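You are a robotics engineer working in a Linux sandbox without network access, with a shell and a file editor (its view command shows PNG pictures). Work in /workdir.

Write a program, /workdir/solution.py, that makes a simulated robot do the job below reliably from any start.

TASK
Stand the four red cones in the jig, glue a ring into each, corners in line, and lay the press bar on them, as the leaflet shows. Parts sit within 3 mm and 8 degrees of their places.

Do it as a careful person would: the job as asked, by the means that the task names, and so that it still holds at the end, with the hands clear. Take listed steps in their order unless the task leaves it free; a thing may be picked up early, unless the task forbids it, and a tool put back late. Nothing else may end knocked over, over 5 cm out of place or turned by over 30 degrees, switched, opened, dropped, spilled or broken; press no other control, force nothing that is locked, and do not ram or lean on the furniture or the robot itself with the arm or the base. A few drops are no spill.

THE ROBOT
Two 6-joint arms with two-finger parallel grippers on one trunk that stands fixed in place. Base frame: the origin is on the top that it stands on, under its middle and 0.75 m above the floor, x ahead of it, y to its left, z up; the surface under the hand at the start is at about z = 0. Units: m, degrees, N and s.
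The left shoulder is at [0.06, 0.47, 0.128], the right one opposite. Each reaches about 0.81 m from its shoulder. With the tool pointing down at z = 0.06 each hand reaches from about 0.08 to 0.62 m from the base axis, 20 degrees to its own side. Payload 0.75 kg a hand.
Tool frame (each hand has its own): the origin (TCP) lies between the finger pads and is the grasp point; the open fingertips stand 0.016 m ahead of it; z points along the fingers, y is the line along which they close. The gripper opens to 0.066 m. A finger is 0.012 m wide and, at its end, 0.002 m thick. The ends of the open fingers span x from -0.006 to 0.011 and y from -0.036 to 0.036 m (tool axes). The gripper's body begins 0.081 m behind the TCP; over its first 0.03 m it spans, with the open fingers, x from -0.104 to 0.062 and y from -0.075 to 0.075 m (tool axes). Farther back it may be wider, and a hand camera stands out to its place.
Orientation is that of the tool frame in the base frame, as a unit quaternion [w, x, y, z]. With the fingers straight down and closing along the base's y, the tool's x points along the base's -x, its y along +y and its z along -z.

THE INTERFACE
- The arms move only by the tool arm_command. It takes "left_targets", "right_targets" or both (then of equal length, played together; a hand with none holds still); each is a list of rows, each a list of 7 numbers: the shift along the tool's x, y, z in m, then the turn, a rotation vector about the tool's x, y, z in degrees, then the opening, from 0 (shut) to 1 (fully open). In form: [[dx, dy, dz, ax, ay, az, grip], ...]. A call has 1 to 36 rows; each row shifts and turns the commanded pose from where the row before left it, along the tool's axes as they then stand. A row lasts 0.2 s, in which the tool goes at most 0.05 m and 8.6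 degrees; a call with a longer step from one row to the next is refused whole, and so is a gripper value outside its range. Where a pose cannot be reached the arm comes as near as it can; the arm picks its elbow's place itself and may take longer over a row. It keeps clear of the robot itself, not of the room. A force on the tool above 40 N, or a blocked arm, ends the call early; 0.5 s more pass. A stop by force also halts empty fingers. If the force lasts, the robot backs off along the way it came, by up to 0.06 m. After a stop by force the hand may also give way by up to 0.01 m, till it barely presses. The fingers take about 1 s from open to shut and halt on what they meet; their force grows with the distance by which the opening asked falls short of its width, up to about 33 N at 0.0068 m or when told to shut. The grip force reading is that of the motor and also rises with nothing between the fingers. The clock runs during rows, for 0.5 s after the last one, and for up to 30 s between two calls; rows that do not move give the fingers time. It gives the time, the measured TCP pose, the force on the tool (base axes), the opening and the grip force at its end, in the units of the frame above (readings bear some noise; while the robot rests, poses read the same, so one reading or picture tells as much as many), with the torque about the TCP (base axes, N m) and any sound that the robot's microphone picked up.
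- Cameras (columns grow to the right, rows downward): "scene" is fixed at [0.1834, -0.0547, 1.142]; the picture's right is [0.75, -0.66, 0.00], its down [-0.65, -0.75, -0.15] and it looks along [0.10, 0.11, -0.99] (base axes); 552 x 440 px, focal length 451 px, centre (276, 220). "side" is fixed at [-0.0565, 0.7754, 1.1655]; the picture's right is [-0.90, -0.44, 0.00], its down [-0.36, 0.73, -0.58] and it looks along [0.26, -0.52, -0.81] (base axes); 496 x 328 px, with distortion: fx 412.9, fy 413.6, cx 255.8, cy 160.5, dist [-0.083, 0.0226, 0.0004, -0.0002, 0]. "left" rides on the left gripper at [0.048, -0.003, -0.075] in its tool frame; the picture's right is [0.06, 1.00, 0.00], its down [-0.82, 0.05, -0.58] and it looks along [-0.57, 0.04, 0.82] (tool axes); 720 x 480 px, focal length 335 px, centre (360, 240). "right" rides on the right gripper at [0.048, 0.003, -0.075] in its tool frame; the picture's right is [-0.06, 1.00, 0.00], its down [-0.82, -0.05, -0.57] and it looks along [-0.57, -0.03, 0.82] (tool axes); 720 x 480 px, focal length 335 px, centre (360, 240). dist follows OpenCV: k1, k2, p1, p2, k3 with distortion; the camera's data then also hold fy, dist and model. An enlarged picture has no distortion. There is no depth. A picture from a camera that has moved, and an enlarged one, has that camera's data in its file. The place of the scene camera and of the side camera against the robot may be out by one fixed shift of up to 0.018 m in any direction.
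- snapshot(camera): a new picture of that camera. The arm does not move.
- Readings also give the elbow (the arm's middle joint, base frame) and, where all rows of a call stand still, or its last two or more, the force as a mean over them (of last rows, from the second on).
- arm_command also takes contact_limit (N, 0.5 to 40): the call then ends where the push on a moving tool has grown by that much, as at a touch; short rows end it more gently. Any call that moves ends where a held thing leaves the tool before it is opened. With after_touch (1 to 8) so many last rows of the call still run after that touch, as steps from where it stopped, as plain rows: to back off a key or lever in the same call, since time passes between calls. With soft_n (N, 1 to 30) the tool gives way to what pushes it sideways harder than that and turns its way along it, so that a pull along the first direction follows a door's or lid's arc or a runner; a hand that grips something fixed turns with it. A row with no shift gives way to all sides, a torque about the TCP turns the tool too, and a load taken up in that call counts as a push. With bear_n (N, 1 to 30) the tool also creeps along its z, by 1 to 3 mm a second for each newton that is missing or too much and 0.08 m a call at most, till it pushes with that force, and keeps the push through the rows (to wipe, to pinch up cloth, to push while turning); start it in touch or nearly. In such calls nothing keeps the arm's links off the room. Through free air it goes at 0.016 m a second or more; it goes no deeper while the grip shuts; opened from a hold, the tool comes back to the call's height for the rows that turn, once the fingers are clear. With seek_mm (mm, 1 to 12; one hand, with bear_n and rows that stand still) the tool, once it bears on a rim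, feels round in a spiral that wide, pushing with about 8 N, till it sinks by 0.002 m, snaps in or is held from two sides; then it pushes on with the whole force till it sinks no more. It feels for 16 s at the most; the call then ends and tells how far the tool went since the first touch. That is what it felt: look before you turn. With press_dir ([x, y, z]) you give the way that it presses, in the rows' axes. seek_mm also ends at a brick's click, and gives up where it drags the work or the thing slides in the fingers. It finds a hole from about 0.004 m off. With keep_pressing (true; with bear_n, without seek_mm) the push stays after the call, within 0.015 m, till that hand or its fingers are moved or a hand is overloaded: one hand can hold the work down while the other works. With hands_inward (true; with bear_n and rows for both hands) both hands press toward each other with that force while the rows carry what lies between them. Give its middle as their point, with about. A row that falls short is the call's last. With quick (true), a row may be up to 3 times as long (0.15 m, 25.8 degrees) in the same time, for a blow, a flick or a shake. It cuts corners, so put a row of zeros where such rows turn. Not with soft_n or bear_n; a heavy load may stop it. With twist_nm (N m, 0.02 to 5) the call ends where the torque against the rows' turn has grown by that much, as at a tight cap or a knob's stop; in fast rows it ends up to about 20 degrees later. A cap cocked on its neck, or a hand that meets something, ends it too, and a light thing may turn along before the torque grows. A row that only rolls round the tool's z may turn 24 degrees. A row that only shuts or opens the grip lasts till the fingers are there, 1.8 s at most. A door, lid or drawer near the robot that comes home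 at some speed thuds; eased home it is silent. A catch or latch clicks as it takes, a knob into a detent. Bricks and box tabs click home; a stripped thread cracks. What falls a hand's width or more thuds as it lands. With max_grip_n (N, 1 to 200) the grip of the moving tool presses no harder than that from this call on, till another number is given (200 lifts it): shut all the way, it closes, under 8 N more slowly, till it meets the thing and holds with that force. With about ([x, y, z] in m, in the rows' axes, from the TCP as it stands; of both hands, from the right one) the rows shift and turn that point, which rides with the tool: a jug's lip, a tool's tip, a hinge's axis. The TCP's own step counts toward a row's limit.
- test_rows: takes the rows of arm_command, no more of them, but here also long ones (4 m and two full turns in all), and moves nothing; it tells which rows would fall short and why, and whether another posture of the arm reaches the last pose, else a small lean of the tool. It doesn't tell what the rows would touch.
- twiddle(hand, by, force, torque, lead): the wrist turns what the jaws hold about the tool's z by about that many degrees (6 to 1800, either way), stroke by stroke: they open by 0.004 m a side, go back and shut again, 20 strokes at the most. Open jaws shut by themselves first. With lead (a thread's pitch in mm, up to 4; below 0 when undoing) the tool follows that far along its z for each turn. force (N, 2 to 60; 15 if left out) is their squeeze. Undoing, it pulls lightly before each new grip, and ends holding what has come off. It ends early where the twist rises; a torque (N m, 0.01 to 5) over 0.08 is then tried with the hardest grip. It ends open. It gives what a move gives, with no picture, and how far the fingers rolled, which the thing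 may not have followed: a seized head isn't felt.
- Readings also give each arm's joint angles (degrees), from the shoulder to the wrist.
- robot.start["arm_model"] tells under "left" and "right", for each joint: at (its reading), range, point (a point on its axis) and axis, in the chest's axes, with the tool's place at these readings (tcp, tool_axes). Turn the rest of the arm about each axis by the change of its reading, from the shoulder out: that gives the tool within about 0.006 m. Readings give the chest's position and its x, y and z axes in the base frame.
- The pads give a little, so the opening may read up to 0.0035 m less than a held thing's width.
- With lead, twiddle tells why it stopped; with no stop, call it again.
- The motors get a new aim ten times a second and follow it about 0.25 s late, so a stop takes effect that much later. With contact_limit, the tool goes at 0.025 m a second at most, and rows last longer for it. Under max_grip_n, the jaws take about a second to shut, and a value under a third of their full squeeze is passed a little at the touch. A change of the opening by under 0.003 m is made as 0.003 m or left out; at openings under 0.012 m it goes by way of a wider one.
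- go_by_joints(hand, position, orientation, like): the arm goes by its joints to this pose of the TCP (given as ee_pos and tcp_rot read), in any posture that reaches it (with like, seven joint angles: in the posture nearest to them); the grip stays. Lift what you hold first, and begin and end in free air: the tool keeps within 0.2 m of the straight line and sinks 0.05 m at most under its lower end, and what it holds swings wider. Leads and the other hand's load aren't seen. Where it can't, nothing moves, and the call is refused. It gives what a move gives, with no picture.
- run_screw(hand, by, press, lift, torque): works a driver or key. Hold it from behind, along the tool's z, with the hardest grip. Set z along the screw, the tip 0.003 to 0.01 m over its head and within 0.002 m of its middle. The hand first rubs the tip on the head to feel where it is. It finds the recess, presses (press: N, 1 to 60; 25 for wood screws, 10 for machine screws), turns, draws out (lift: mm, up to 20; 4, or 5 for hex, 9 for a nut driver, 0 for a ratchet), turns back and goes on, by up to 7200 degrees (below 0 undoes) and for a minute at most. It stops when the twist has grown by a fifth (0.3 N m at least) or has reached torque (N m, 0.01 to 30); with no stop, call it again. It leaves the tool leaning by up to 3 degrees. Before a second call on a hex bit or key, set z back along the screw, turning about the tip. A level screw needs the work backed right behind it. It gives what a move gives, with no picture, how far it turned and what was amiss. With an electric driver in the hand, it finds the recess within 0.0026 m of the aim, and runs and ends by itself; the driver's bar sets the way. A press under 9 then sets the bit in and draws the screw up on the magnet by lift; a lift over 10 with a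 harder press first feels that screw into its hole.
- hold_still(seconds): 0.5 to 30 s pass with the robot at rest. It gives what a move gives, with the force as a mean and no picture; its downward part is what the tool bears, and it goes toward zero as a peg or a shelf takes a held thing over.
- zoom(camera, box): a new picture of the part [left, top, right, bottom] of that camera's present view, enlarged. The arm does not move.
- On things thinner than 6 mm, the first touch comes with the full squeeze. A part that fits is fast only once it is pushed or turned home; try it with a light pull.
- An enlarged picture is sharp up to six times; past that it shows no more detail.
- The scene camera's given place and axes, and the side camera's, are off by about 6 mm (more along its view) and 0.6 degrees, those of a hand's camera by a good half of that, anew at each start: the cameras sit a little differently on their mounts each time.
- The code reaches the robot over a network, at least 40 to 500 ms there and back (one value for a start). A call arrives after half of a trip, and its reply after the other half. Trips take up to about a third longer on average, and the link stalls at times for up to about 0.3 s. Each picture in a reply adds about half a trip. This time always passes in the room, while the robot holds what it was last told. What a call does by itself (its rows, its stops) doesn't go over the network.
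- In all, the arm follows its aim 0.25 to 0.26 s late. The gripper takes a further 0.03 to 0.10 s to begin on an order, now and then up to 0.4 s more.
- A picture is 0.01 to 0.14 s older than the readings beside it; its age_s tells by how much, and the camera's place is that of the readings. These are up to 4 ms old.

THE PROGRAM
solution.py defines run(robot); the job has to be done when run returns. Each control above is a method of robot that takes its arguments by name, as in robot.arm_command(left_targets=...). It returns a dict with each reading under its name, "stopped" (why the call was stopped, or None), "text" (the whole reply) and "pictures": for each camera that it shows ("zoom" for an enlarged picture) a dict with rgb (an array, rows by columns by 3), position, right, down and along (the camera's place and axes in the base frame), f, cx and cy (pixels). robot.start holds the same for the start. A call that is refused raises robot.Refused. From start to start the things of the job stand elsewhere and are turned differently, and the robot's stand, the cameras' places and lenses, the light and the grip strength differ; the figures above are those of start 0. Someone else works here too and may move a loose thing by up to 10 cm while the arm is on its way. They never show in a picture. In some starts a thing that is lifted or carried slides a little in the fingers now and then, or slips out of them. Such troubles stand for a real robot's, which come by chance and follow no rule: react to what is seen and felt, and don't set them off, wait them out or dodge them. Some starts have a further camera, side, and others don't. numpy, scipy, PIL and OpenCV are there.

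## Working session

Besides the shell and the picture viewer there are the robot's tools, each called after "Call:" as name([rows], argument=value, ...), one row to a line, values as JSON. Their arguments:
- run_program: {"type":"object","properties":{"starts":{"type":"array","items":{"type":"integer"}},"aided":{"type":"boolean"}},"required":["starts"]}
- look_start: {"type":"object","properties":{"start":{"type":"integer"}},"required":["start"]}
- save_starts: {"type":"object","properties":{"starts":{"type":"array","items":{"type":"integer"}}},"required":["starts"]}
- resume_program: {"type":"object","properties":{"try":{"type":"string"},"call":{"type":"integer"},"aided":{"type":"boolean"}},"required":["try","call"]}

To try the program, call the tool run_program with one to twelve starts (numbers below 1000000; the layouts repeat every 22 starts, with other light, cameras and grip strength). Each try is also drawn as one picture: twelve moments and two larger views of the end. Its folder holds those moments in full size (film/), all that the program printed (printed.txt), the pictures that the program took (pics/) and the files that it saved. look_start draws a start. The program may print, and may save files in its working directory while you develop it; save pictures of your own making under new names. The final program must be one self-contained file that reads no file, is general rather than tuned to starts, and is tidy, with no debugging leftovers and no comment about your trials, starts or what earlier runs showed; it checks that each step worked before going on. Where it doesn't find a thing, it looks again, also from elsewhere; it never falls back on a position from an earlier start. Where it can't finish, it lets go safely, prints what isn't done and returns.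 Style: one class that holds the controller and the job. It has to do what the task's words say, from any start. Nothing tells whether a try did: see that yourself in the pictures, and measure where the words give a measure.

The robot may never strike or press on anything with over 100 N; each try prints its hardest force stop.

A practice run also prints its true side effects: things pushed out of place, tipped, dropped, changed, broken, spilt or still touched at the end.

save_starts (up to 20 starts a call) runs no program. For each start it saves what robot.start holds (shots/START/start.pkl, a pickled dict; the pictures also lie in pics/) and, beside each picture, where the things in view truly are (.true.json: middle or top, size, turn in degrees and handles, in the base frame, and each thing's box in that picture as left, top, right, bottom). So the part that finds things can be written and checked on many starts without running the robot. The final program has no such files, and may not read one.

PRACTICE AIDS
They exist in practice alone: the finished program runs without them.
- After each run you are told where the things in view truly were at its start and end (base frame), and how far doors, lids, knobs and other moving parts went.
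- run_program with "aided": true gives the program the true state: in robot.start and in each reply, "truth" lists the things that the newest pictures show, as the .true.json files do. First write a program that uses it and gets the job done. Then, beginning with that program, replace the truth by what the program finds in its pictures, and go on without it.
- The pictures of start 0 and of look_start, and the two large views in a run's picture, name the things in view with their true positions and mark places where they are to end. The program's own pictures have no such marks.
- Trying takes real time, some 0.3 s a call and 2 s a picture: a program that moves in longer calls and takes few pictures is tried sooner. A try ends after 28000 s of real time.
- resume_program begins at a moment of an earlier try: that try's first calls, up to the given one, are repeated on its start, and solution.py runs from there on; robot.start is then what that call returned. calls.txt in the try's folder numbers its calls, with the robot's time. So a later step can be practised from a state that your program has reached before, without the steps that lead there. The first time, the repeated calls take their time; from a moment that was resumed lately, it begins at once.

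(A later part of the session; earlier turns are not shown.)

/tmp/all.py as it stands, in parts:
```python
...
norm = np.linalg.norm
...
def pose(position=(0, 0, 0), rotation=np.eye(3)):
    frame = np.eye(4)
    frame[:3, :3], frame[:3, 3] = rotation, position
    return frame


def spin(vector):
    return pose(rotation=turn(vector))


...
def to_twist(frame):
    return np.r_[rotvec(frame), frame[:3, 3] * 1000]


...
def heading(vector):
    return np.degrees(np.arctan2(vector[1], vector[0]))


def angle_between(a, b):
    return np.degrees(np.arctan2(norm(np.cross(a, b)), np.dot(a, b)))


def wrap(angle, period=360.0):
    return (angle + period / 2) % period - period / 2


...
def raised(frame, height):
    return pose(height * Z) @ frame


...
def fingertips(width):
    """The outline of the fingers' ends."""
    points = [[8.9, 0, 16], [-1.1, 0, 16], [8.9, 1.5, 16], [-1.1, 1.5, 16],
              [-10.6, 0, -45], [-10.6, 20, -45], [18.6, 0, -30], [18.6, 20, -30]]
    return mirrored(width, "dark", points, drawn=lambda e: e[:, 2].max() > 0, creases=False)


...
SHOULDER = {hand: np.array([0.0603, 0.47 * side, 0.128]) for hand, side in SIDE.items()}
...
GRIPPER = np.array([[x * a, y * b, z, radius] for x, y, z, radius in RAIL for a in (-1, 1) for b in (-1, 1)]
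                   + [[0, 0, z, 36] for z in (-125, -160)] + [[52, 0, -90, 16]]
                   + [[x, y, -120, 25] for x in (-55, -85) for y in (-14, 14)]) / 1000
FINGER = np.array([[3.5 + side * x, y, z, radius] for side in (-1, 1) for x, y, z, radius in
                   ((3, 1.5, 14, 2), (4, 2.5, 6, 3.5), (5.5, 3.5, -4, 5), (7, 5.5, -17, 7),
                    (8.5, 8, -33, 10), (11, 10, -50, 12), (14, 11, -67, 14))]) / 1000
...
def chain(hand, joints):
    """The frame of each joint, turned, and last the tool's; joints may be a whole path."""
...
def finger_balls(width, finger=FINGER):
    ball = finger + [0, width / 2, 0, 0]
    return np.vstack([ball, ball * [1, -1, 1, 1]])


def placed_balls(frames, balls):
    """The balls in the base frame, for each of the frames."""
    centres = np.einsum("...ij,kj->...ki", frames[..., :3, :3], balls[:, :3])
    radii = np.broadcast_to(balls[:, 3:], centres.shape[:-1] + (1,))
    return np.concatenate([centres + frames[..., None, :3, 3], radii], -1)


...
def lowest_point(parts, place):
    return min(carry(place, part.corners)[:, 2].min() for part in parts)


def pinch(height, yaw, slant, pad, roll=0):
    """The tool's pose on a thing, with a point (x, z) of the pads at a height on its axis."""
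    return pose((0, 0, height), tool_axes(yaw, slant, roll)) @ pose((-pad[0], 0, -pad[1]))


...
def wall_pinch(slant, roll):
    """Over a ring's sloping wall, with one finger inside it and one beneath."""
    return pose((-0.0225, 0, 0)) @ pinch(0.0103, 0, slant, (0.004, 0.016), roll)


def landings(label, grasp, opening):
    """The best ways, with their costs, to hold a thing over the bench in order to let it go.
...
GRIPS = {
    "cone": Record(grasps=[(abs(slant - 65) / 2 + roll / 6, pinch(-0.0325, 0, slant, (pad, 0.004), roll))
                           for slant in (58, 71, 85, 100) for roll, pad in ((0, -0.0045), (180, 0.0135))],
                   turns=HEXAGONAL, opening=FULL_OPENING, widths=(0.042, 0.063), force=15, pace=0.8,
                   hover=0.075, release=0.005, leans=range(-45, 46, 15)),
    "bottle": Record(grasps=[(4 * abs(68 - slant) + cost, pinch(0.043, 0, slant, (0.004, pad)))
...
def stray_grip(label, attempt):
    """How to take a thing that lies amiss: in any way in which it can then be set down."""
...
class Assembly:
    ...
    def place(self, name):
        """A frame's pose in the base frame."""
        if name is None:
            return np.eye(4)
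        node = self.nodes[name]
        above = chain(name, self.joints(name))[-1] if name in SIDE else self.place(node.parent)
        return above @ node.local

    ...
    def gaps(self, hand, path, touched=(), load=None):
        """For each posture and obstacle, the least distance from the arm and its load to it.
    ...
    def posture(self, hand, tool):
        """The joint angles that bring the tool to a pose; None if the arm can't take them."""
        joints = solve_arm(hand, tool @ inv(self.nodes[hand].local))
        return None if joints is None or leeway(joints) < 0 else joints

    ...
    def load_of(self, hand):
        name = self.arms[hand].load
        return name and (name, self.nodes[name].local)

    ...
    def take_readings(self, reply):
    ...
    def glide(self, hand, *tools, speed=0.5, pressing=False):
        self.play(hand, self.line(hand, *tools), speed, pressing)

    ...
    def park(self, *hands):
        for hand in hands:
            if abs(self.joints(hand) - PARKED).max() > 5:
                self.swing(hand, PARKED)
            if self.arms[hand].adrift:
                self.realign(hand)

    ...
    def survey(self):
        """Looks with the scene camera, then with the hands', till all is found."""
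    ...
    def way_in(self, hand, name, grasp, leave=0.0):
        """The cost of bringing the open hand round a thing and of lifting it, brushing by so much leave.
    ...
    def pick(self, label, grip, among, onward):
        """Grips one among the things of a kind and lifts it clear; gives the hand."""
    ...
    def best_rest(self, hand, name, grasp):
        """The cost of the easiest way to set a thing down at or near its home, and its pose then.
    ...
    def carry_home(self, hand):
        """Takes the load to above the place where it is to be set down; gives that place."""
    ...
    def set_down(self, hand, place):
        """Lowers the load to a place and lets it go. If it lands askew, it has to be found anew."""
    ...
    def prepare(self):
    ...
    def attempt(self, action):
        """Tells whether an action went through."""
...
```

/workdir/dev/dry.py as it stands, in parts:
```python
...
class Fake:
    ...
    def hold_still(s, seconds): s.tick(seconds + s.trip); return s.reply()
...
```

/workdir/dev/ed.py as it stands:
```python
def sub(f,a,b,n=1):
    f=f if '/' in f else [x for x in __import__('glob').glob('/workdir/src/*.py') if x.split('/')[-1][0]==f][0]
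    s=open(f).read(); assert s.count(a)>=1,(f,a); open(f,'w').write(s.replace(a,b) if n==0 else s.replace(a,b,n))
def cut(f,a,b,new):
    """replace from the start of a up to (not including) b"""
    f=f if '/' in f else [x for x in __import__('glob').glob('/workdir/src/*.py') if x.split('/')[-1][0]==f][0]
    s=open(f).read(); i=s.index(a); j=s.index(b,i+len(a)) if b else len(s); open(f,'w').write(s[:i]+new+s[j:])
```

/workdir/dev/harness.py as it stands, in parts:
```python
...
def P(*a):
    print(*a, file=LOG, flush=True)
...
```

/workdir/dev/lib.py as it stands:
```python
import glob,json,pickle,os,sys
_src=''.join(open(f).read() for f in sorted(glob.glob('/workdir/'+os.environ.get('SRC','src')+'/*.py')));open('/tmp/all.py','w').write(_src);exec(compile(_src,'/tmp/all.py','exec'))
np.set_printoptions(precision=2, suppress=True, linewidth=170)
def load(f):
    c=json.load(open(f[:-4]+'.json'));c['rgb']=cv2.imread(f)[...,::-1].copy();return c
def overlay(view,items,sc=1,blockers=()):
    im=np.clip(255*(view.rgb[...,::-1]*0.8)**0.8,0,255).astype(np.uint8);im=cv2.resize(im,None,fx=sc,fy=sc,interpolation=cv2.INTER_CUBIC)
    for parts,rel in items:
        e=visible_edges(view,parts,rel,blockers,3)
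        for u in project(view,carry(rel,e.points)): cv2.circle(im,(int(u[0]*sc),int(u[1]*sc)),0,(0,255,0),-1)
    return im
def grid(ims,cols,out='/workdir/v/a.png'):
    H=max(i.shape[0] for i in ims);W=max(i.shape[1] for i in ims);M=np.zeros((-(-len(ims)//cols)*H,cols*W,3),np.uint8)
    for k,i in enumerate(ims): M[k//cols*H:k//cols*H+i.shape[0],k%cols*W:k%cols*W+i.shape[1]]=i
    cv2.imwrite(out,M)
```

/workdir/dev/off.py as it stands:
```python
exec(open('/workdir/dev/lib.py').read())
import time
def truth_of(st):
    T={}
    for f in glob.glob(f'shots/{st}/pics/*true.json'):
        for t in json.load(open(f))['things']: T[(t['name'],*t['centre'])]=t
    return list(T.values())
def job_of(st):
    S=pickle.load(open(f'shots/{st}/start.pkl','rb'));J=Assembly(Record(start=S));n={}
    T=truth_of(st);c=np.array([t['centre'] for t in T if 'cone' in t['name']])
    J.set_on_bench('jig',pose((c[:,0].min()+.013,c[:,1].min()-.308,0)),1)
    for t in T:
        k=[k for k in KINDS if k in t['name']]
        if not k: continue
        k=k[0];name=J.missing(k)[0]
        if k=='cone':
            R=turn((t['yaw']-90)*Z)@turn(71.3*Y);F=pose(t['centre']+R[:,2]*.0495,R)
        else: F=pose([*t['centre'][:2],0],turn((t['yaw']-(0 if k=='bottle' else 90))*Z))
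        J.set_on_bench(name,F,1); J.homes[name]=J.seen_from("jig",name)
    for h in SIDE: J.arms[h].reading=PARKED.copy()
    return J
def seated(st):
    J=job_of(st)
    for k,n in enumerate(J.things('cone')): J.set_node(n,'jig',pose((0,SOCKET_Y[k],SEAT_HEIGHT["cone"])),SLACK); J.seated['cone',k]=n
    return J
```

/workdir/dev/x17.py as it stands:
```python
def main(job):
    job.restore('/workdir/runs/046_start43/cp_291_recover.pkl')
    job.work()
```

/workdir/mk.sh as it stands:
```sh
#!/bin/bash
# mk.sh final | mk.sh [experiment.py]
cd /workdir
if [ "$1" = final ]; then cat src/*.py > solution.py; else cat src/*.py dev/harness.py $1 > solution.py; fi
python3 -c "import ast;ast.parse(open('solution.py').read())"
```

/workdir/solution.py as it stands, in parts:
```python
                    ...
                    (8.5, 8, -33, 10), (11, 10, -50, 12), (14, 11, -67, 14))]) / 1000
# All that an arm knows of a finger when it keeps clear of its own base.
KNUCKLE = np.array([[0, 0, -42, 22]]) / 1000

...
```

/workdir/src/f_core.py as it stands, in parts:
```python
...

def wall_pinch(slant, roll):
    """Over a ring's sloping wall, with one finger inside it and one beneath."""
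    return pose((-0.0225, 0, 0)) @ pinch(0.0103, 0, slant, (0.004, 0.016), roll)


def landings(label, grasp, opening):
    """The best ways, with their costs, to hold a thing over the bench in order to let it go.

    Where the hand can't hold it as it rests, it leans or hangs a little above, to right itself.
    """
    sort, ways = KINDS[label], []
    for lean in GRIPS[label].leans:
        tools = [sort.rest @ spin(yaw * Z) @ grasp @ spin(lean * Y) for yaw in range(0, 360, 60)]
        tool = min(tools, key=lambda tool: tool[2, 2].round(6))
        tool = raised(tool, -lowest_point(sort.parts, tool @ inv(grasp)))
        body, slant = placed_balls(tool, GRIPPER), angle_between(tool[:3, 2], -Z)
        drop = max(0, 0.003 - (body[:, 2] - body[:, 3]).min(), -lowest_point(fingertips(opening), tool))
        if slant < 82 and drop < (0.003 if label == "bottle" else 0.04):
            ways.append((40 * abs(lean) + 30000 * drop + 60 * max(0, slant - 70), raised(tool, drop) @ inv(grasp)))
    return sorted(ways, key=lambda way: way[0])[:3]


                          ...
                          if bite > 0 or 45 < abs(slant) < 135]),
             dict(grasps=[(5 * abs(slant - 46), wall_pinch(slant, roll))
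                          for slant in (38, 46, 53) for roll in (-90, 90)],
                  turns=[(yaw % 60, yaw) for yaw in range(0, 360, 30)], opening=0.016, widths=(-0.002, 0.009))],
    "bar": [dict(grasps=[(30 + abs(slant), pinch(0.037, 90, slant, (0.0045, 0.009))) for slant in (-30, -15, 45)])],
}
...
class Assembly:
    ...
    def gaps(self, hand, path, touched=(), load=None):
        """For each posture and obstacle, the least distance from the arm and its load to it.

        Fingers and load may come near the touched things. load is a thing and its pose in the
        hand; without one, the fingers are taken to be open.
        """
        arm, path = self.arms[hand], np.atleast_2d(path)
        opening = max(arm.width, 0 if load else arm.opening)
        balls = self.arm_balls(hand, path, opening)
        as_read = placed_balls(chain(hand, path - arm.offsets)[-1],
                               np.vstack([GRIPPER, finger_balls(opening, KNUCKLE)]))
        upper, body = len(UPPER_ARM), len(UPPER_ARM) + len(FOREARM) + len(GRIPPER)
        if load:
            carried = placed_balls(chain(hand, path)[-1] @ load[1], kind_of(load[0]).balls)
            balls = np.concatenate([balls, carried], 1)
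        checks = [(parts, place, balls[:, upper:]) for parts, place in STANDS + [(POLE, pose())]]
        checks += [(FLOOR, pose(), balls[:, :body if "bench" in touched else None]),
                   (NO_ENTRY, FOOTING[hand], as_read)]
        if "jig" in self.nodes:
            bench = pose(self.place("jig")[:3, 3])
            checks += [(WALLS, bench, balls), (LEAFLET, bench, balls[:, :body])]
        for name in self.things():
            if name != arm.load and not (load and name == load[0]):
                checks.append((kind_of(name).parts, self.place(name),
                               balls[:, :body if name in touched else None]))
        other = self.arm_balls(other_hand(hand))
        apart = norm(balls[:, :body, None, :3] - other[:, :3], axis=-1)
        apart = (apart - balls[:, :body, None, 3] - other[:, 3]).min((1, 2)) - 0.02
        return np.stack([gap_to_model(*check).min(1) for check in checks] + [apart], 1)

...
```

```bash
cd /workdir && cat > /tmp/e3.py <<'EOF'
exec(open('/workdir/dev/ed.py').read())
sub('e','''# All that an arm knows of a finger when it keeps clear of its own base.
KNUCKLE = np.array([[0, 0, -42, 22]]) / 1000''','''# The part of a finger that counts when its tip reaches along the bench toward the arm's own base.
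KNUCKLE = np.array([[0, 0, -30, 18]]) / 1000''')
sub('f','''        as_read = placed_balls(chain(hand, path - arm.offsets)[-1],
                               np.vstack([GRIPPER, finger_balls(opening, KNUCKLE)]))
''','''        fingers = finger_balls(opening, KNUCKLE if "bench" in touched else FINGER)
        as_read = placed_balls(chain(hand, path - arm.offsets)[-1], np.vstack([GRIPPER, fingers]))
''')
sub('f','''opening=0.016, widths=(-0.002, 0.009))''','''opening=0.02, widths=(0.002, 0.015))''')
sub('f','''dict(grasps=[(5 * abs(slant - 46), wall_pinch(slant, roll))
                          for slant in (38, 46, 53) for roll in (-90, 90)],''','''dict(grasps=[(0, wall_pinch(slant, roll)) for slant in (40, 47, 53) for roll in (-90, 90)],''')
sub('f','''pinch(0.0103, 0, slant''','''pinch(0.0108, 0, slant''')
EOF
python3 /tmp/e3.py; ./mk.sh dev/x17.py
```

```text
(no output)
```

Call:
resume_program(try="046_start43", call=291)

```text
start 43: the program ran to its end; ended at 848 s after 222 calls; force stops 0; side effects: none; picture: runs/051_start43/film.png
truly, at the start (base frame, m): red cone middle [0.27, 0.234, 0.018], turned 95.0 degrees; cream ring middle [0.193, -0.238, 0.008], turned -85.0 degrees; red cone middle [0.27, 0.346, 0.018], turned 86.0 degrees; cream ring middle [0.298, -0.4, 0.008], turned -38.0 degrees; red cone middle [0.4, 0.236, 0.018], turned 84.0 degrees; cream ring middle [0.169, 0.006, 0.008], turned -128.0 degrees; red cone middle [0.4, 0.344, 0.018], turned 93.0 degrees; cream ring middle [0.198, -0.402, 0.008], turned 180.0 degrees; press bar middle [0.403, -0.068, 0.024], turned -91.0 degrees; gel glue bottle middle [0.483, -0.335, 0.054], turned -94.0 degrees; brown roof middle [0.323, 0.706, 0.05], turned -60.0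 degrees
truly, at the end (base frame, m): red cone middle [0.283, 0.07, 0.067], turned 90.0 degrees; cream ring middle [0.283, -0.129, 0.109], turned 152.0 degrees; red cone middle [0.283, -0.03, 0.067], turned -30.0 degrees; cream ring middle [0.283, 0.07, 0.109], turned -30.0 degrees; red cone middle [0.283, -0.13, 0.067], turned -30.0 degrees; cream ring middle [0.283, -0.03, 0.109], turned 150.0 degrees; red cone middle [0.283, -0.23, 0.067], turned 30.0 degrees; cream ring middle [0.144, -0.447, 0.008], turned 179.0 degrees; press bar middle [0.403, -0.068, 0.024], turned -91.0 degrees; brown roof middle [0.323, 0.706, 0.05], turned -60.0 degrees; gel glue bottle middle [0.485, -0.336, 0.054], turned -98.0 degrees; grey battlement middle [0.228, 0.725, 0.029], turned -90.0 degrees
Trouble: neither hand has a way to take the ring 2
Trouble: the right arm was stopped: out of reach
Trouble: neither hand has a way to take the ring 2
Trouble: the right arm was stopped: out of reach
Trouble: neither hand has a way to take the ring 2
Trouble: neither hand has a way to take the ring 2
Trouble: neither hand has a way to take the ring 2
Trouble: the right arm was stopped: out of reach
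Trouble: neither hand has a way to take the ring 2
Trouble: neither hand has a way to take the ring 2
Trouble: neither hand has a way to take the ring 2
Trouble: the right arm was stopped: out of reach
Trouble: neither hand has a way to take the ring 2
Trouble: neither hand has a way to take the ring 2
Trouble: neither hand has a way to take the ring 2
Trouble: the right arm was stopped: out of reach
Trouble: neither hand has a way to take the ring 2
Trouble: neither hand has a way to take the ring 2
Trouble: neither hand has a way to take the ring 2
Trouble: the right arm was stopped: out of reach
Trouble: neither hand has a way to take the ring 2
Trouble: neither hand has a way to take the ring 2
Trouble: neither hand has a way to take the ring 2
Trouble: the right arm was stopped: out of reach
Trouble: neither hand has a way to take the ring 2
Trouble: neither hand has a way to take the ring 2
Trouble: neither hand has a way to take the ring 2
Trouble: the right arm was stopped: out of reach
Trouble: neither hand has a way to take the ring 2
Trouble: neither hand has a way to take the ring 2
Trouble: neither hand has a way to take the ring 2
Trouble: the right arm was stopped: out of reach
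Trouble: neither hand has a way to take the ring 2
Trouble: neither hand has a way to take the ring 2
Trouble: neither hand has a way to take the ring 2
Trouble: the right arm was stopped: out of reach
Not done: glue a ring into cone 1
Not done: lay the press bar on the rings
Not done: put the ring 2 back
```

```bash
cd /workdir && ./lg 051_start43 200 | grep "grasp\|stopped" | head -24; cat > /tmp/t.py <<'EOF'
exec(open('/workdir/dev/off.py').read())
J=job_of(3); J.__dict__.update(pickle.load(open(sorted(glob.glob('runs/051_start43/cp*'))[0],'rb')))
n='ring 2'; P=J.place(n); print(P[:3,3]*1e3, heading(P[:,0]), norm(P[:2,3]-SHOULDER['right'][:2]), J.arms['right'].offsets, to_twist(J.nodes['right'].local), J.place('jig')[:3,3])
g=stray_grip('ring',1); h='right'
for a in J.arms.values(): a.opening=a.width=g.opening
for c,s in g.grasps:
  for _,yaw in g.turns:
    G=spin(yaw*Z)@s; T=P@G; q=J.posture(h,T)
    if q is not None and abs(wrap(heading(T[:,2])-195))<50:
        print(f'{c:.0f} {angle_between(G[:3,2],-Z):.0f} head {heading(T[:,2]):.0f}', q.round(), (J.gaps(h,q,(n,'bench'))[0,:7]*1e3).round(), f'tips {lowest_point(fingertips(g.opening),T)*1e3:.1f}', J.way_in(h,n,G))
EOF
OMP_NUM_THREADS=1 python3 /tmp/t.py
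```

```text
[9 523s] grasp right ring 2 [152.51 -451.44 -0.05] head 179 slant 47 on thing 47 at 22 tips -14 cpu 0.5
[14 531s] !! TROUBLE the right arm was stopped: out of reach
[26 552s] grasp right ring 2 [152.52 -451.13 0.06] head 179 slant 53 on thing 53 at 20 tips -17 cpu 0.5
[31 562s] !! TROUBLE the right arm was stopped: out of reach
[49 588s] grasp right ring 2 [152.57 -451. 0.08] head 149 slant 53 on thing 53 at 20 tips -17 cpu 0.5
[54 596s] !! TROUBLE the right arm was stopped: out of reach
[73 621s] grasp right ring 2 [152.65 -450.94 0.] head 179 slant 53 on thing 53 at 20 tips -17 cpu 0.7
[78 630s] !! TROUBLE the right arm was stopped: out of reach
[96 656s] grasp right ring 2 [152.71 -450.77 0.02] head -151 slant 53 on thing 53 at 20 tips -17 cpu 0.6
[101 665s] !! TROUBLE the right arm was stopped: out of reach
[120 691s] grasp right ring 2 [152.66 -450.67 0.05] head 179 slant 53 on thing 53 at 20 tips -17 cpu 0.7
[125 700s] !! TROUBLE the right arm was stopped: out of reach
[143 726s] grasp right ring 2 [152.7 -450.62 0.04] head 149 slant 53 on thing 53 at 20 tips -17 cpu 0.7
[148 735s] !! TROUBLE the right arm was stopped: out of reach
[166 761s] grasp right ring 2 [152.76 -450.58 -0.] head -151 slant 53 on thing 53 at 20 tips -17 cpu 0.7
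[171 770s] !! TROUBLE the right arm was stopped: out of reach
[190 796s] grasp right ring 2 [152.73 -450.5 0.01] head 179 slant 53 on thing 53 at 20 tips -17 cpu 0.8
[195 806s] !! TROUBLE the right arm was stopped: out of reach
[213 832s] grasp right ring 2 [152.77 -450.42 0.] head 149 slant 53 on thing 53 at 20 tips -17 cpu 0.7
[218 841s] !! TROUBLE the right arm was stopped: out of reach
[ 152.66 -451.34   -0.05] 29.498226752133874 0.09423122212233648 [ 0.4  -0.13  0.25 -2.27 -2.71  0.35] [ 0.05 -0.02  0.    0.19 -0.68 -0.2 ] [ 0.29 -0.08 -0.  ]
0 40 head 149 [-16.   2. 144.  10.  73.  98.] [ 60.  60.  42.  60.  38. -12.  60.] tips 3.4 inf
0 40 head 179 [  3.   5. 141.   2.  75.  92.] [60. 60. 46. 60. 38. -5. 60.] tips 3.4 inf
0 40 head -151 [ 22.   4. 141.  -5.  74.  85.] [60. 60. 43. 60. 38. -6. 60.] tips 3.4 inf
0 40 head -121 [ 41.   2. 144. -12.  72.  79.] [ 60.  60.  36.  60.  38. -15.  60.] tips 3.4 inf
0 40 head 149 [-14.   2. 144.  11.  73. -81.] [60. 60. 41. 60. 38. -8. 60.] tips 3.4 inf
0 40 head 179 [  5.   4. 141.   4.  75. -87.] [60. 60. 45. 60. 39. -4. 60.] tips 3.4 inf
0 40 head -151 [ 24.   4. 141.  -4.  75. -93.] [60. 60. 41. 60. 39. -8. 60.] tips 3.4 inf
0 40 head -121 [ 43.   1. 145. -11.  73. -99.] [ 60.  60.  34.  60.  39. -21.  60.] tips 3.4 inf
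0 47 head 149 [-17.   9. 141.  10.  77.  97.] [60. 60. 43. 60. 23. -7. 60.] tips 2.3 inf
0 47 head 179 [  3.  11. 137.   2.  79.  92.] [60. 60. 47. 60. 23.  1. 60.] tips 2.3 162.65651668031327
0 47 head -151 [ 22.  10. 138.  -5.  79.  86.] [60. 60. 43. 60. 23. -1. 60.] tips 2.4 inf
0 47 head -121 [ 43.   8. 141. -13.  76.  81.] [ 60.  60.  37.  60.  23. -11.  60.] tips 2.4 inf
0 47 head 149 [-15.   9. 140.  11.  77. -82.] [60. 60. 43. 60. 24. -4. 60.] tips 2.3 inf
0 47 head 179 [  4.  10. 137.   4.  79. -87.] [60. 60. 46. 60. 24.  1. 60.] tips 2.3 158.91673897501488
0 47 head -151 [ 24.  10. 138.  -4.  79. -93.] [60. 60. 42. 60. 24. -3. 60.] tips 2.4 inf
0 47 head -121 [ 44.   8. 142. -11.  77. -98.] [ 60.  60.  35.  60.  24. -16.  60.] tips 2.4 inf
0 53 head 149 [-18.  14. 138.  10.  81.  96.] [60. 60. 43. 60. 10. -3. 60.] tips 1.6 inf
0 53 head 179 [  3.  16. 135.   2.  83.  91.] [60. 60. 48. 60. 10.  5. 60.] tips 1.6 193.81936183672815
0 53 head -151 [ 23.  16. 135.  -5.  82.  87.] [60. 60. 44. 60. 10.  4. 60.] tips 1.6 235.74658616855854
0 53 head -121 [ 43.  14. 139. -13.  80.  82.] [60. 60. 37. 60. 10. -7. 60.] tips 1.6 inf
0 53 head 149 [-16.  14. 138.  11.  81. -83.] [60. 60. 43. 60. 11.  0. 60.] tips 1.6 inf
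0 53 head 179 [  4.  16. 135.   4.  83. -88.] [60. 60. 47. 60. 11.  6. 60.] tips 1.6 183.91362919537534
0 53 head -151 [ 24.  15. 135.  -4.  83. -93.] [60. 60. 43. 60. 11.  2. 60.] tips 1.6 inf
0 53 head -121 [ 45.  13. 139. -12.  80. -97.] [ 60.  60.  36.  60.  11. -12.  60.] tips 1.6 inf
```

```bash
cd /workdir && cat > /tmp/e4.py <<'EOF'
exec(open('/workdir/dev/ed.py').read())
cut('f','''def wall_pinch(''','''def landings(''','''def wall_pinch(yaw, radius, height, slant, roll):
    """Over a ring's sloping wall, with the end of one finger inside it and of one beneath."""
    return spin(yaw * Z) @ pose(-radius * X) @ pinch(height, 0, slant, (0.004, 0.016), roll)


''')
cut('f','''             dict(grasps=[(0, wall_pinch''','''    "bar": [dict''','''             dict(grasps=[(cost, wall_pinch(*spot, slant, roll)) for slant in (40, 47, 53) for roll in (-90, 90)
                          for cost, *spot in ((0, 0, 0.0225, 0.0108), (0, 30, 0.026, 0.0108),
                                              (30, 0, 0.025, 0.0125), (30, 30, 0.029, 0.0125))],
                  opening=0.018, widths=(0.001, 0.014))],
''')
EOF
python3 /tmp/e4.py; ./mk.sh dev/x17.py; OMP_NUM_THREADS=1 python3 /tmp/t.py | grep -v inf
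```

```text
[ 152.66 -451.34   -0.05] 29.498226752133874 0.09423122212233648 [ 0.4  -0.13  0.25 -2.27 -2.71  0.35] [ 0.05 -0.02  0.    0.19 -0.68 -0.2 ] [ 0.29 -0.08 -0.  ]
30 40 head 179 [  3.   5. 139.   2.  75.  92.] [60. 60. 53. 60. 40.  3. 60.] tips 5.7 121.82637857036573
30 40 head 179 [  5.   5. 139.   3.  76. -87.] [60. 60. 52. 60. 40.  3. 60.] tips 5.7 120.38627648014888
0 47 head 179 [  3.  11. 137.   2.  79.  92.] [60. 60. 51. 60. 23.  5. 60.] tips 3.1 97.322865300754
30 47 head -151 [ 22.  10. 137.  -5.  79.  86.] [60. 60. 46. 60. 25.  2. 60.] tips 4.8 124.61782917458963
30 47 head 179 [  3.  11. 136.   2.  80.  92.] [60. 60. 54. 60. 25.  8. 60.] tips 4.8 70.01879708807797
0 47 head 179 [  4.  11. 137.   4.  79. -87.] [60. 60. 50. 60. 24.  5. 60.] tips 3.1 94.1308266845634
30 47 head 179 [  4.  11. 136.   4.  80. -87.] [60. 60. 53. 60. 26.  8. 60.] tips 4.8 67.80129257447145
0 53 head -151 [ 23.  16. 135.  -5.  82.  87.] [60. 60. 45. 60. 10.  4. 60.] tips 2.4 203.3943191528553
0 53 head 179 [  2.  16. 134.   2.  83.  91.] [60. 60. 52. 60. 10.  9. 60.] tips 2.4 133.1118653763357
30 53 head -151 [ 23.  15. 134.  -5.  83.  87.] [60. 60. 47. 60. 12.  7. 60.] tips 4.1 159.76107008715346
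30 53 head 179 [  2.  16. 133.   2.  84.  91.] [60. 60. 55. 60. 12. 12. 60.] tips 4.1 80.50708681294464
0 53 head 149 [-16.  14. 138.  11.  81. -83.] [60. 60. 44. 60. 11.  1. 60.] tips 2.4 214.05319442650313
0 53 head 179 [  4.  16. 134.   4.  83. -88.] [60. 60. 51. 60. 11. 10. 60.] tips 2.4 123.98229192824924
30 53 head 149 [-16.  14. 137.  11.  81. -83.] [60. 60. 46. 60. 13.  3. 60.] tips 4.1 159.04471124629868
30 53 head 179 [  4.  16. 133.   4.  84. -88.] [60. 60. 54. 60. 13. 13. 60.] tips 4.1 72.67208729876457
```

Call:
resume_program(try="046_start43", call=291)

```text
start 43: the program ran to its end; ended at 778 s after 175 calls; force stops 0; side effects: none; picture: runs/052_start43/film.png
truly, at the start (base frame, m): red cone middle [0.27, 0.234, 0.018], turned 95.0 degrees; cream ring middle [0.193, -0.238, 0.008], turned -85.0 degrees; red cone middle [0.27, 0.346, 0.018], turned 86.0 degrees; cream ring middle [0.298, -0.4, 0.008], turned -38.0 degrees; red cone middle [0.4, 0.236, 0.018], turned 84.0 degrees; cream ring middle [0.169, 0.006, 0.008], turned -128.0 degrees; red cone middle [0.4, 0.344, 0.018], turned 93.0 degrees; cream ring middle [0.198, -0.402, 0.008], turned 180.0 degrees; press bar middle [0.403, -0.068, 0.024], turned -91.0 degrees; gel glue bottle middle [0.483, -0.335, 0.054], turned -94.0 degrees; brown roof middle [0.323, 0.706, 0.05], turned -60.0 degrees
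truly, at the end (base frame, m): red cone middle [0.283, 0.07, 0.067], turned 90.0 degrees; cream ring middle [0.283, -0.129, 0.109], turned 152.0 degrees; red cone middle [0.283, -0.03, 0.067], turned -30.0 degrees; cream ring middle [0.283, 0.07, 0.109], turned -30.0 degrees; red cone middle [0.283, -0.13, 0.067], turned -30.0 degrees; cream ring middle [0.283, -0.03, 0.109], turned 150.0 degrees; red cone middle [0.283, -0.23, 0.067], turned 30.0 degrees; cream ring middle [0.117, -0.448, 0.008], turned -177.0 degrees; press bar middle [0.403, -0.068, 0.024], turned -91.0 degrees; brown roof middle [0.323, 0.706, 0.05], turned -60.0 degrees; gel glue bottle middle [0.485, -0.336, 0.054], turned -98.0 degrees; grey battlement middle [0.228, 0.725, 0.029], turned -90.0 degrees
Trouble: neither hand has a way to take the ring 2
Trouble: the right arm was stopped: out of reach
Trouble: neither hand has a way to take the ring 2
Trouble: the ring 2 slipped out of the fingers
Trouble: neither hand has a way to take the ring 2
Trouble: neither hand has a way to take the ring 2
Trouble: neither hand has a way to take the ring 2
Trouble: neither hand has a way to take the ring 2
Trouble: neither hand has a way to take the ring 2
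Trouble: neither hand has a way to take the ring 2
Trouble: neither hand has a way to take the ring 2
Trouble: neither hand has a way to take the ring 2
Trouble: neither hand has a way to take the ring 2
Trouble: neither hand has a way to take the ring 2
Trouble: neither hand has a way to take the ring 2
Trouble: neither hand has a way to take the ring 2
Trouble: neither hand has a way to take the ring 2
Trouble: neither hand has a way to take the ring 2
Trouble: neither hand has a way to take the ring 2
Trouble: neither hand has a way to take the ring 2
Trouble: neither hand has a way to take the ring 2
Trouble: neither hand has a way to take the ring 2
Trouble: neither hand has a way to take the ring 2
Trouble: neither hand has a way to take the ring 2
Trouble: neither hand has a way to take the ring 2
Trouble: neither hand has a way to take the ring 2
Trouble: neither hand has a way to take the ring 2
Trouble: neither hand has a way to take the ring 2
Trouble: neither hand has a way to take the ring 2
Trouble: neither hand has a way to take the ring 2
Trouble: neither hand has a way to take the ring 2
Trouble: neither hand has a way to take the ring 2
Trouble: neither hand has a way to take the ring 2
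Trouble: neither hand has a way to take the ring 2
Trouble: neither hand has a way to take the ring 2
Trouble: neither hand has a way to take the ring 2
Not done: glue a ring into cone 1
Not done: lay the press bar on the rings
Not done: put the ring 2 back
```

```bash
cd /workdir && ./lg 052_start43 300 | grep -v "scene\|CHECK\|offsets\|route\| rest " | sed -n 5,48p; grep -h "reach" -r runs/052_start43/calls.txt | head -3 | cut -c1-500; ls runs/052_start43/*.jpg | grep right | head -12
```

```text
[7 516s] == put_back ['ring', 1]
[7 516s] == pick ['ring']
[8 520s] grip left 0.018 {} 0.0178 0.1
[9 523s] grip right 0.018 {} 0.0186 0.1
[9 523s] grasp right ring 2 [152.52 -451.45 -0.05] head 179 slant 47 on thing 47 at 22 tips -14 cpu 0.8
[10 528s] r q [2. 11. 122. 2. 94. 92.] dq [2. 32.4 40.6 1.7 -17.8 92.2] e [-0.06 0.79 -0.59 0.17 0.13 0.08] flip [1 1 1 1 -1 1] mm [2.4 0.5 -1.5] w 18.6
[11 528s] fit right ring 2 sh 0.84 n 38 odd 2 d [0.6 0.1 -0.2 1.3 2.6 0.7] local 
[12 529s] r q [3. 10. 131. 2. 86. 92.] dq [0.5 -0.5 8.6 0.5 -8. -0.3] e [0.07 -0.26 -0.27 -0.33 0.2 0.22] flip [0 -1 0 0 0 -1] mm [1.6 -0.9 1.4] w 18.6
[13 529s] fit right ring 2 sh 0.79 n 37 odd 1 d [0. 0.1 -0. 0.2 0.6 0.3] local 
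[14 532s] !! TROUBLE the right arm was stopped: out of reach
[14 532s] == recover []
[16 538s] r q [0. -22. 84. 0. 112. 1.] dq [-3. -33.4 -53.7 -3. 31.3 -91.9] e [0.46 -0.13 1.69 0.37 -0.32 0.59] flip [0 0 0 0 0 0] mm [-1. 3.1 -7.8] w 18.6
[19 539s] == put_back ['ring', 2]
[19 539s] == pick ['ring']
[20 542s] grip left 0.066 {} 0.0656 0.0
[21 544s] grip right 0.066 {} 0.0656 0.1
[21 544s] !! TROUBLE neither hand has a way to take the ring 2
[21 544s] == recover []
[24 547s] == put_back ['ring', 3]
[24 547s] == pick ['ring']
[25 551s] grip left 0.018 {} 0.0178 0.1
[26 553s] grip right 0.018 {} 0.0175 0.1
[26 553s] grasp right ring 2 [152.51 -451.09 0.09] head 179 slant 47 on thing 47 at 23 tips -13 cpu 0.7
[27 558s] r q [3. 11. 122. 3. 95. -87.] dq [3.2 32.5 39. 2.8 -17. -86.7] e [0.18 0.78 -0.32 0.22 0.1 0.49] flip [1 1 1 1 -1 0] mm [0.8 1.4 -1.9] w 17.5
[28 558s] fit right ring 2 sh 0.83 n 38 odd 0 d [0.2 0.1 0.2 0.9 0.5 0.2] local 
[29 559s] r q [4. 11. 130. 3. 86. -87.] dq [0.5 -0.6 8.3 0.2 -8.1 -0.7] e [-0.15 0.17 0.08 -0.29 -0.39 -0.04] flip [0 -1 0 0 0 0] mm [0.2 -1.4 -1.6] w 17.5
[30 559s] fit right ring 2 sh 0.75 n 33 odd 0 d [0.1 0. 0. 0.1 -0. 0.1] local 
[31 562s] r q [5. 11. 135. 4. 81. -88.] dq [0.5 0.7 5.6 0.6 -6.1 -0.2] e [0.39 -0.14 -0.12 0.26 0.35 -0.11] flip [0 1 0 0 0 0] mm [0.1 1.8 1.3] w 17.5
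[32 563s] r q [4. 12. 136. 4. 80. -88.] dq [-0.4 0.1 0.1 -0.3 -0.4 0.1] e [-0.18 0.25 0.04 -0.2 0.02 -0.19] flip [-1 0 0 -1 0 1] mm [-0.7 -1.2 -0.6] w 17.5
[33 563s] fit right ring 2 sh 0.78 n 36 odd 0 d [0.2 0. -0.1 -0.1 0.3 0.] local 
[34 565s] grip right 0 {'max_grip_n': 12} 0.0059 21.8
 STOP stopped in row 3 (right hand): the held thing left the tool; the commanded pose is now the measured one | time_s: 566.6 / left_ee_pos: [0.2816, 0.4771, 0.3775] / left_tcp_rot: [0.047, -0.009, 0.999, 0.02] / left_wrist_force: [0.7, 0.9, 0.6] / left_moment: [0.06, 0.06, 0.0] / left_gripper_width
[35 567s] FORGET ring 2
[35 567s] !! TROUBLE the ring 2 slipped out of the fingers
[35 567s] == recover []
[37 570s] grip right 0.018 {} 0.0178 0.1
[38 574s] r q [-1. -22. 82. 0. 112. -1.] dq [-3.9 -28.8 -53.2 -3.6 27. 87.1] e [-0.68 -0.37 -0.37 0.41 0.17 -0.7] flip [0 0 0 0 0 0] mm [-1.9 -1.4 3.2] w 18.1
[40 574s] == search ['ring']
[42 574s] LOOK [142. -448. 15.]
[43 577s] r q [6. -22. 123. 2. 104. 6.] dq [6. 0.1 42.1 1.9 -8.8 6.] e [0.89 0.12 -0.32 -0.28 0.18 0.34] flip [1 1 1 1 -1 0] mm [0.6 1.5 1.1] w 18.1
[44 577s] MISS right camera jig
[44 577s] TUMBLE ring [142. -448.] ['0.85/29/0.70/t1', '0.85/29/0.70/t2', '0.91/29/0.65/t8', '0.91/29/0.64/t8'] cpu 7.8
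[44 577s] fit right ring 2 sh 0.88 n 29 odd 0 d [-0. 0. -0.1 -0.5 -0.2 0.2] local 
[44 577s] == glue_ring [0]
runs/052_start43/o011_right.jpg
runs/052_start43/o013_right.jpg
runs/052_start43/o028_right.jpg
runs/052_start43/o030_right.jpg
runs/052_start43/o033_right.jpg
runs/052_start43/o044_right.jpg
```

```bash
cd /workdir && cat > dev/x18.py <<'EOF'
def main(job):
    job.take_readings(job.robot.hold_still(seconds=.5)); job.prepare()
    k = int(abs(job.robot.start['left_ee_pos'][0]) * 1e4)
    V = [(spot, slant, force) for spot in ((0, .019, .0085), (0, .0225, .0108), (30, .0225, .0095), (30, .026, .0108)) for slant in (40, 47, 53) for force in (6, 12)]
    np.random.default_rng(k).shuffle(V := np.array(V, object))
    for spot, slant, force in V[:12]:
        grip = Record(**{**vars(GRIPS['ring']), 'grasps': [(0, wall_pinch(*spot, slant, r)) for r in (-90, 90)], 'opening': .018, 'widths': (.001, .016), 'force': force})
        w = []
        def go():
            job.survey()
            hand = job.pick('ring', grip, job.loose, lambda *way: job.best_rest(*way)[0]); a = job.arms[hand]; w.append(a.width); w.append(to_twist(a.grasp @ job.load_of(hand)[1]).round())
            T = job.place(hand); job.glide(hand, raised(T, .05), speed=1); job.glide(hand, T, speed=1); w.append(a.width)
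            job.set_down(hand, job.carry_home(hand)); job.park(hand)
        ok = job.attempt(go); P('RESULT', spot, slant, force, ok, w)
        if not ok: any(job.attempt(job.recover) for _ in range(3))
EOF
./mk.sh dev/x18.py
```

```text
(no output)
```

Call:
run_program(starts=[0,1,2,3])

```text
start 0: the program ran to its end; ended at 327 s after 222 calls; force stops 0; side effects: none; picture: runs/053_start0/film.png
truly, at the start (base frame, m): red cone middle [0.27, 0.284, 0.018], turned 95.0 degrees; cream ring middle [0.182, -0.262, 0.008], turned 92.0 degrees; red cone middle [0.27, 0.396, 0.018], turned 86.0 degrees; cream ring middle [0.185, -0.372, 0.008], turned -83.0 degrees; red cone middle [0.4, 0.286, 0.018], turned 84.0 degrees; cream ring middle [0.506, -0.364, 0.008], turned 15.0 degrees; red cone middle [0.4, 0.394, 0.018], turned 93.0 degrees; cream ring middle [0.386, -0.395, 0.008], turned 18.0 degrees; press bar middle [0.405, -0.015, 0.024], turned -93.0 degrees; gel glue bottle middle [0.354, -0.291, 0.054], turned -110.0 degrees
truly, at the end (base frame, m): red cone middle [0.27, 0.284, 0.018], turned 95.0 degrees; cream ring middle [0.182, -0.261, 0.008], turned 92.0 degrees; red cone middle [0.27, 0.396, 0.018], turned 86.0 degrees; cream ring middle [0.174, -0.372, 0.008], turned -109.0 degrees; red cone middle [0.4, 0.286, 0.018], turned 84.0 degrees; cream ring middle [0.506, -0.365, 0.008], turned 14.0 degrees; red cone middle [0.4, 0.394, 0.018], turned 93.0 degrees; cream ring middle [0.389, -0.396, 0.008], turned 18.0 degrees; press bar middle [0.405, -0.015, 0.024], turned -93.0 degrees; gel glue bottle middle [0.354, -0.291, 0.054], turned -110.0 degrees
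Trouble: the ring 1 slipped out of the fingers
Trouble: neither hand has a way to take the ring 2

start 1: the program ran to its end; ended at 289 s after 224 calls; force stops 0; side effects: none; picture: runs/053_start1/film.png
truly, at the start (base frame, m): red cone middle [0.27, 0.234, 0.018], turned 95.0 degrees; cream ring middle [0.316, -0.388, 0.008], turned -51.0 degrees; red cone middle [0.27, 0.346, 0.018], turned 86.0 degrees; cream ring middle [0.214, -0.401, 0.008], turned 120.0 degrees; red cone middle [0.4, 0.236, 0.018], turned 84.0 degrees; cream ring middle [0.147, -0.124, 0.008], turned 174.0 degrees; red cone middle [0.4, 0.344, 0.018], turned 93.0 degrees; cream ring middle [0.514, -0.376, 0.008], turned -126.0 degrees; press bar middle [0.41, -0.066, 0.024], turned -95.0 degrees; gel glue bottle middle [0.389, -0.347, 0.054], turned -95.0 degrees; brown roof middle [0.323, 0.706, 0.05], turned -60.0 degrees; grey battlement middle [0.228, 0.725, 0.029], turned -90.0 degrees
truly, at the end (base frame, m): red cone middle [0.27, 0.234, 0.018], turned 95.0 degrees; cream ring middle [0.318, -0.39, 0.008], turned -51.0 degrees; red cone middle [0.27, 0.346, 0.018], turned 86.0 degrees; cream ring middle [0.214, -0.401, 0.008], turned 120.0 degrees; red cone middle [0.4, 0.236, 0.018], turned 84.0 degrees; cream ring middle [0.147, -0.124, 0.008], turned 174.0 degrees; red cone middle [0.4, 0.344, 0.018], turned 93.0 degrees; cream ring middle [0.468, -0.355, 0.008], turned -125.0 degrees; press bar middle [0.41, -0.066, 0.024], turned -95.0 degrees; gel glue bottle middle [0.389, -0.347, 0.054], turned -95.0 degrees; brown roof middle [0.323, 0.706, 0.05], turned -60.0 degrees; grey battlement middle [0.228, 0.725, 0.029], turned -90.0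 degrees
Trouble: neither hand has a way to take the ring 1
Trouble: neither hand has a way to take the ring 1
Trouble: the ring 2 slipped out of the fingers

start 2: the program ran to its end; ended at 367 s after 251 calls; force stops 0; side effects: none; picture: runs/053_start2/film.png
truly, at the start (base frame, m): red cone middle [0.27, 0.284, 0.018], turned 95.0 degrees; cream ring middle [0.206, -0.421, 0.008], turned 2.0 degrees; red cone middle [0.27, 0.396, 0.018], turned 86.0 degrees; cream ring middle [0.283, -0.504, 0.008], turned 176.0 degrees; red cone middle [0.4, 0.286, 0.018], turned 84.0 degrees; cream ring middle [0.14, -0.294, 0.008], turned -39.0 degrees; red cone middle [0.4, 0.394, 0.018], turned 93.0 degrees; cream ring middle [0.308, -0.352, 0.008], turned -145.0 degrees; press bar middle [0.404, -0.023, 0.024], turned 90.0 degrees; gel glue bottle middle [0.435, -0.333, 0.054], turned -107.0 degrees
truly, at the end (base frame, m): red cone middle [0.27, 0.284, 0.018], turned 95.0 degrees; cream ring middle [0.206, -0.421, 0.008], turned 2.0 degrees; red cone middle [0.27, 0.396, 0.018], turned 86.0 degrees; cream ring middle [0.282, -0.503, 0.008], turned 175.0 degrees; red cone middle [0.4, 0.286, 0.018], turned 84.0 degrees; cream ring middle [0.084, -0.261, 0.008], turned -38.0 degrees; red cone middle [0.4, 0.394, 0.018], turned 93.0 degrees; cream ring middle [0.309, -0.352, 0.008], turned -145.0 degrees; press bar middle [0.404, -0.023, 0.024], turned 90.0 degrees; gel glue bottle middle [0.435, -0.333, 0.054], turned -107.0 degrees

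start 3: the program ran to its end; ended at 333 s after 265 calls; force stops 0; side effects: none; picture: runs/053_start3/film.png
truly, at the start (base frame, m): red cone middle [0.27, 0.284, 0.018], turned 95.0 degrees; cream ring middle [0.262, -0.551, 0.008], turned -120.0 degrees; red cone middle [0.27, 0.396, 0.018], turned 86.0 degrees; cream ring middle [0.092, -0.165, 0.008], turned 15.0 degrees; red cone middle [0.4, 0.286, 0.018], turned 84.0 degrees; cream ring middle [0.392, -0.394, 0.008], turned 175.0 degrees; red cone middle [0.4, 0.394, 0.018], turned 93.0 degrees; cream ring middle [0.23, -0.387, 0.008], turned -62.0 degrees; press bar middle [0.378, -0.034, 0.024], turned -90.0 degrees; gel glue bottle middle [0.35, -0.31, 0.054], turned -92.0 degrees; brown roof middle [0.323, 0.756, 0.05], turned -60.0 degrees
truly, at the end (base frame, m): red cone middle [0.27, 0.284, 0.018], turned 95.0 degrees; cream ring middle [0.264, -0.551, 0.008], turned -61.0 degrees; red cone middle [0.27, 0.396, 0.018], turned 86.0 degrees; cream ring middle [0.091, -0.165, 0.008], turned 14.0 degrees; red cone middle [0.4, 0.286, 0.018], turned 84.0 degrees; cream ring middle [0.396, -0.395, 0.008], turned 174.0 degrees; red cone middle [0.4, 0.394, 0.018], turned 93.0 degrees; cream ring middle [0.233, -0.387, 0.008], turned -61.0 degrees; press bar middle [0.378, -0.034, 0.024], turned -90.0 degrees; gel glue bottle middle [0.35, -0.31, 0.054], turned -92.0 degrees
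Trouble: the ring 4 slipped out of the fingers
```

```bash
cd /workdir && grep -h RESULT runs/053_start*/log.txt | sed 's/array//; s/  */ /g' | sort
```

```text
RESULT (0, 0.019, 0.0085) 40 12 True [0.0069, ([-0., -1., 0., 0., -0., -0.]), 0.0069]
RESULT (0, 0.019, 0.0085) 40 12 True [0.0074, ([-0., -1., -0., 0., -0., -1.]), 0.0071]
RESULT (0, 0.019, 0.0085) 40 6 True [0.0075, ([-2., 1., 0., -0., -1., -1.]), 0.0075]
RESULT (0, 0.019, 0.0085) 40 6 True [0.0076, ([-0., -1., 0., -0., 0., -0.]), 0.0076]
RESULT (0, 0.019, 0.0085) 47 12 True [0.007, ([ 3., -1., -1., 0., 0., 1.]), 0.007]
RESULT (0, 0.019, 0.0085) 47 6 True [0.0074, ([ 4., 3., -0., 0., -0., 1.]), 0.0074]
RESULT (0, 0.019, 0.0085) 53 12 False []
RESULT (0, 0.019, 0.0085) 53 12 False []
RESULT (0, 0.019, 0.0085) 53 6 False []
RESULT (0, 0.0225, 0.0108) 40 12 True [0.0069, ([-0., -1., 0., 1., -0., -1.]), 0.0069]
RESULT (0, 0.0225, 0.0108) 40 12 True [0.0069, ([-1., -1., 0., 1., 0., -0.]), 0.0069]
RESULT (0, 0.0225, 0.0108) 40 12 True [0.0069, ([-1., 1., 0., 1., -1., -0.]), 0.0069]
RESULT (0, 0.0225, 0.0108) 40 6 True [0.0069, ([-1., -0., 0., 1., -1., -1.]), 0.0069]
RESULT (0, 0.0225, 0.0108) 40 6 True [0.007, ([-0., 1., -0., -0., -1., -0.]), 0.007]
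RESULT (0, 0.0225, 0.0108) 47 12 True [0.0068, ([ 5., -3., -0., -0., -0., 1.]), 0.0068]
RESULT (0, 0.0225, 0.0108) 47 12 True [0.007, ([ 5., -3., 1., 0., -0., 1.]), 0.0069]
RESULT (0, 0.0225, 0.0108) 47 12 True [0.0071, ([4., 3., 0., 1., 0., 1.]), 0.0071]
RESULT (0, 0.0225, 0.0108) 47 6 True [0.0068, ([ 5., -2., -0., -0., -1., 1.]), 0.0068]
RESULT (0, 0.0225, 0.0108) 47 6 True [0.0074, ([ 5., 3., 0., 1., -0., 1.]), 0.0074]
RESULT (0, 0.0225, 0.0108) 53 12 True [0.0069, ([ 9., 5., -0., 0., -1., 3.]), 0.0069]
RESULT (0, 0.0225, 0.0108) 53 12 True [0.0069, ([-0., 9., 0., -0., -1., 2.]), 0.0069]
RESULT (0, 0.0225, 0.0108) 53 6 True [0.0067, ([ 0., 3., -1., -1., -2., 3.]), 0.0067]
RESULT (0, 0.0225, 0.0108) 53 6 True [0.0069, ([-0., -8., 0., -0., -0., 2.]), 0.0069]
RESULT (30, 0.0225, 0.0095) 40 12 True [0.0101, ([-4., 1., -0., 1., -1., -2.]), 0.0101]
RESULT (30, 0.0225, 0.0095) 40 6 True [0.0103, ([-2., -3., -0., 1., -1., -2.]), 0.0103]
RESULT (30, 0.0225, 0.0095) 40 6 True [0.0104, ([-4., -0., 1., 0., -1., -2.]), 0.0104]
RESULT (30, 0.0225, 0.0095) 40 6 True [0.0104, ([-4., 0., -0., 1., -2., -2.]), 0.0106]
RESULT (30, 0.0225, 0.0095) 40 6 True [0.0105, ([-4., -0., -0., 1., -1., -2.]), 0.0105]
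RESULT (30, 0.0225, 0.0095) 47 12 True [0.0101, ([-0., -0., 0., 1., -0., 0.]), 0.0101]
RESULT (30, 0.0225, 0.0095) 47 12 True [0.0103, ([ 1., 0., -1., 1., -1., 1.]), 0.0101]
RESULT (30, 0.0225, 0.0095) 47 6 True [0.0099, ([ 0., -1., -1., -0., -1., 1.]), 0.0099]
RESULT (30, 0.0225, 0.0095) 53 12 True [0.0099, ([-4., 1., 0., 1., 1., 2.]), 0.0099]
RESULT (30, 0.0225, 0.0095) 53 12 True [0.0101, ([-1., -2., -0., -0., 0., 1.]), 0.0101]
RESULT (30, 0.0225, 0.0095) 53 6 True [0.0101, ([-5., -4., -0., -0., 1., 2.]), 0.0101]
RESULT (30, 0.0225, 0.0095) 53 6 True [0.0103, ([ 0., -1., -0., -0., -1., 0.]), 0.0103]
RESULT (30, 0.0225, 0.0095) 53 6 True [0.0104, ([ 4., -1., -0., 0., -0., 2.]), 0.0104]
RESULT (30, 0.026, 0.0108) 40 12 False []
RESULT (30, 0.026, 0.0108) 40 12 True [0.0101, ([-4., 0., 0., 1., -2., -3.]), 0.0101]
RESULT (30, 0.026, 0.0108) 40 6 True [0.0103, ([-4., 0., -0., 0., -2., -3.]), 0.0103]
RESULT (30, 0.026, 0.0108) 40 6 True [0.0106, ([-4., -1., 1., 0., -2., -3.]), 0.0106]
RESULT (30, 0.026, 0.0108) 47 12 False []
RESULT (30, 0.026, 0.0108) 47 6 True [0.0102, ([ 2., -1., -2., -1., -2., 0.]), 0.0102]
RESULT (30, 0.026, 0.0108) 47 6 True [0.0104, ([ 1., 1., -1., 1., -1., 0.]), 0.0104]
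RESULT (30, 0.026, 0.0108) 47 6 True [0.0105, ([-1., 1., 0., 1., 1., 0.]), 0.0103]
RESULT (30, 0.026, 0.0108) 53 12 True [0.0098, ([-5., -1., -0., 0., 1., 2.]), 0.0098]
RESULT (30, 0.026, 0.0108) 53 6 False []
RESULT (30, 0.026, 0.0108) 53 6 True [0.0067, ([ 6., 10., 2., -0., -0., -9.]), 0.0064]
RESULT (30, 0.026, 0.0108) 53 6 True [0.0101, ([-4., -6., 0., -1., 1., 3.]), 0.0101]
```

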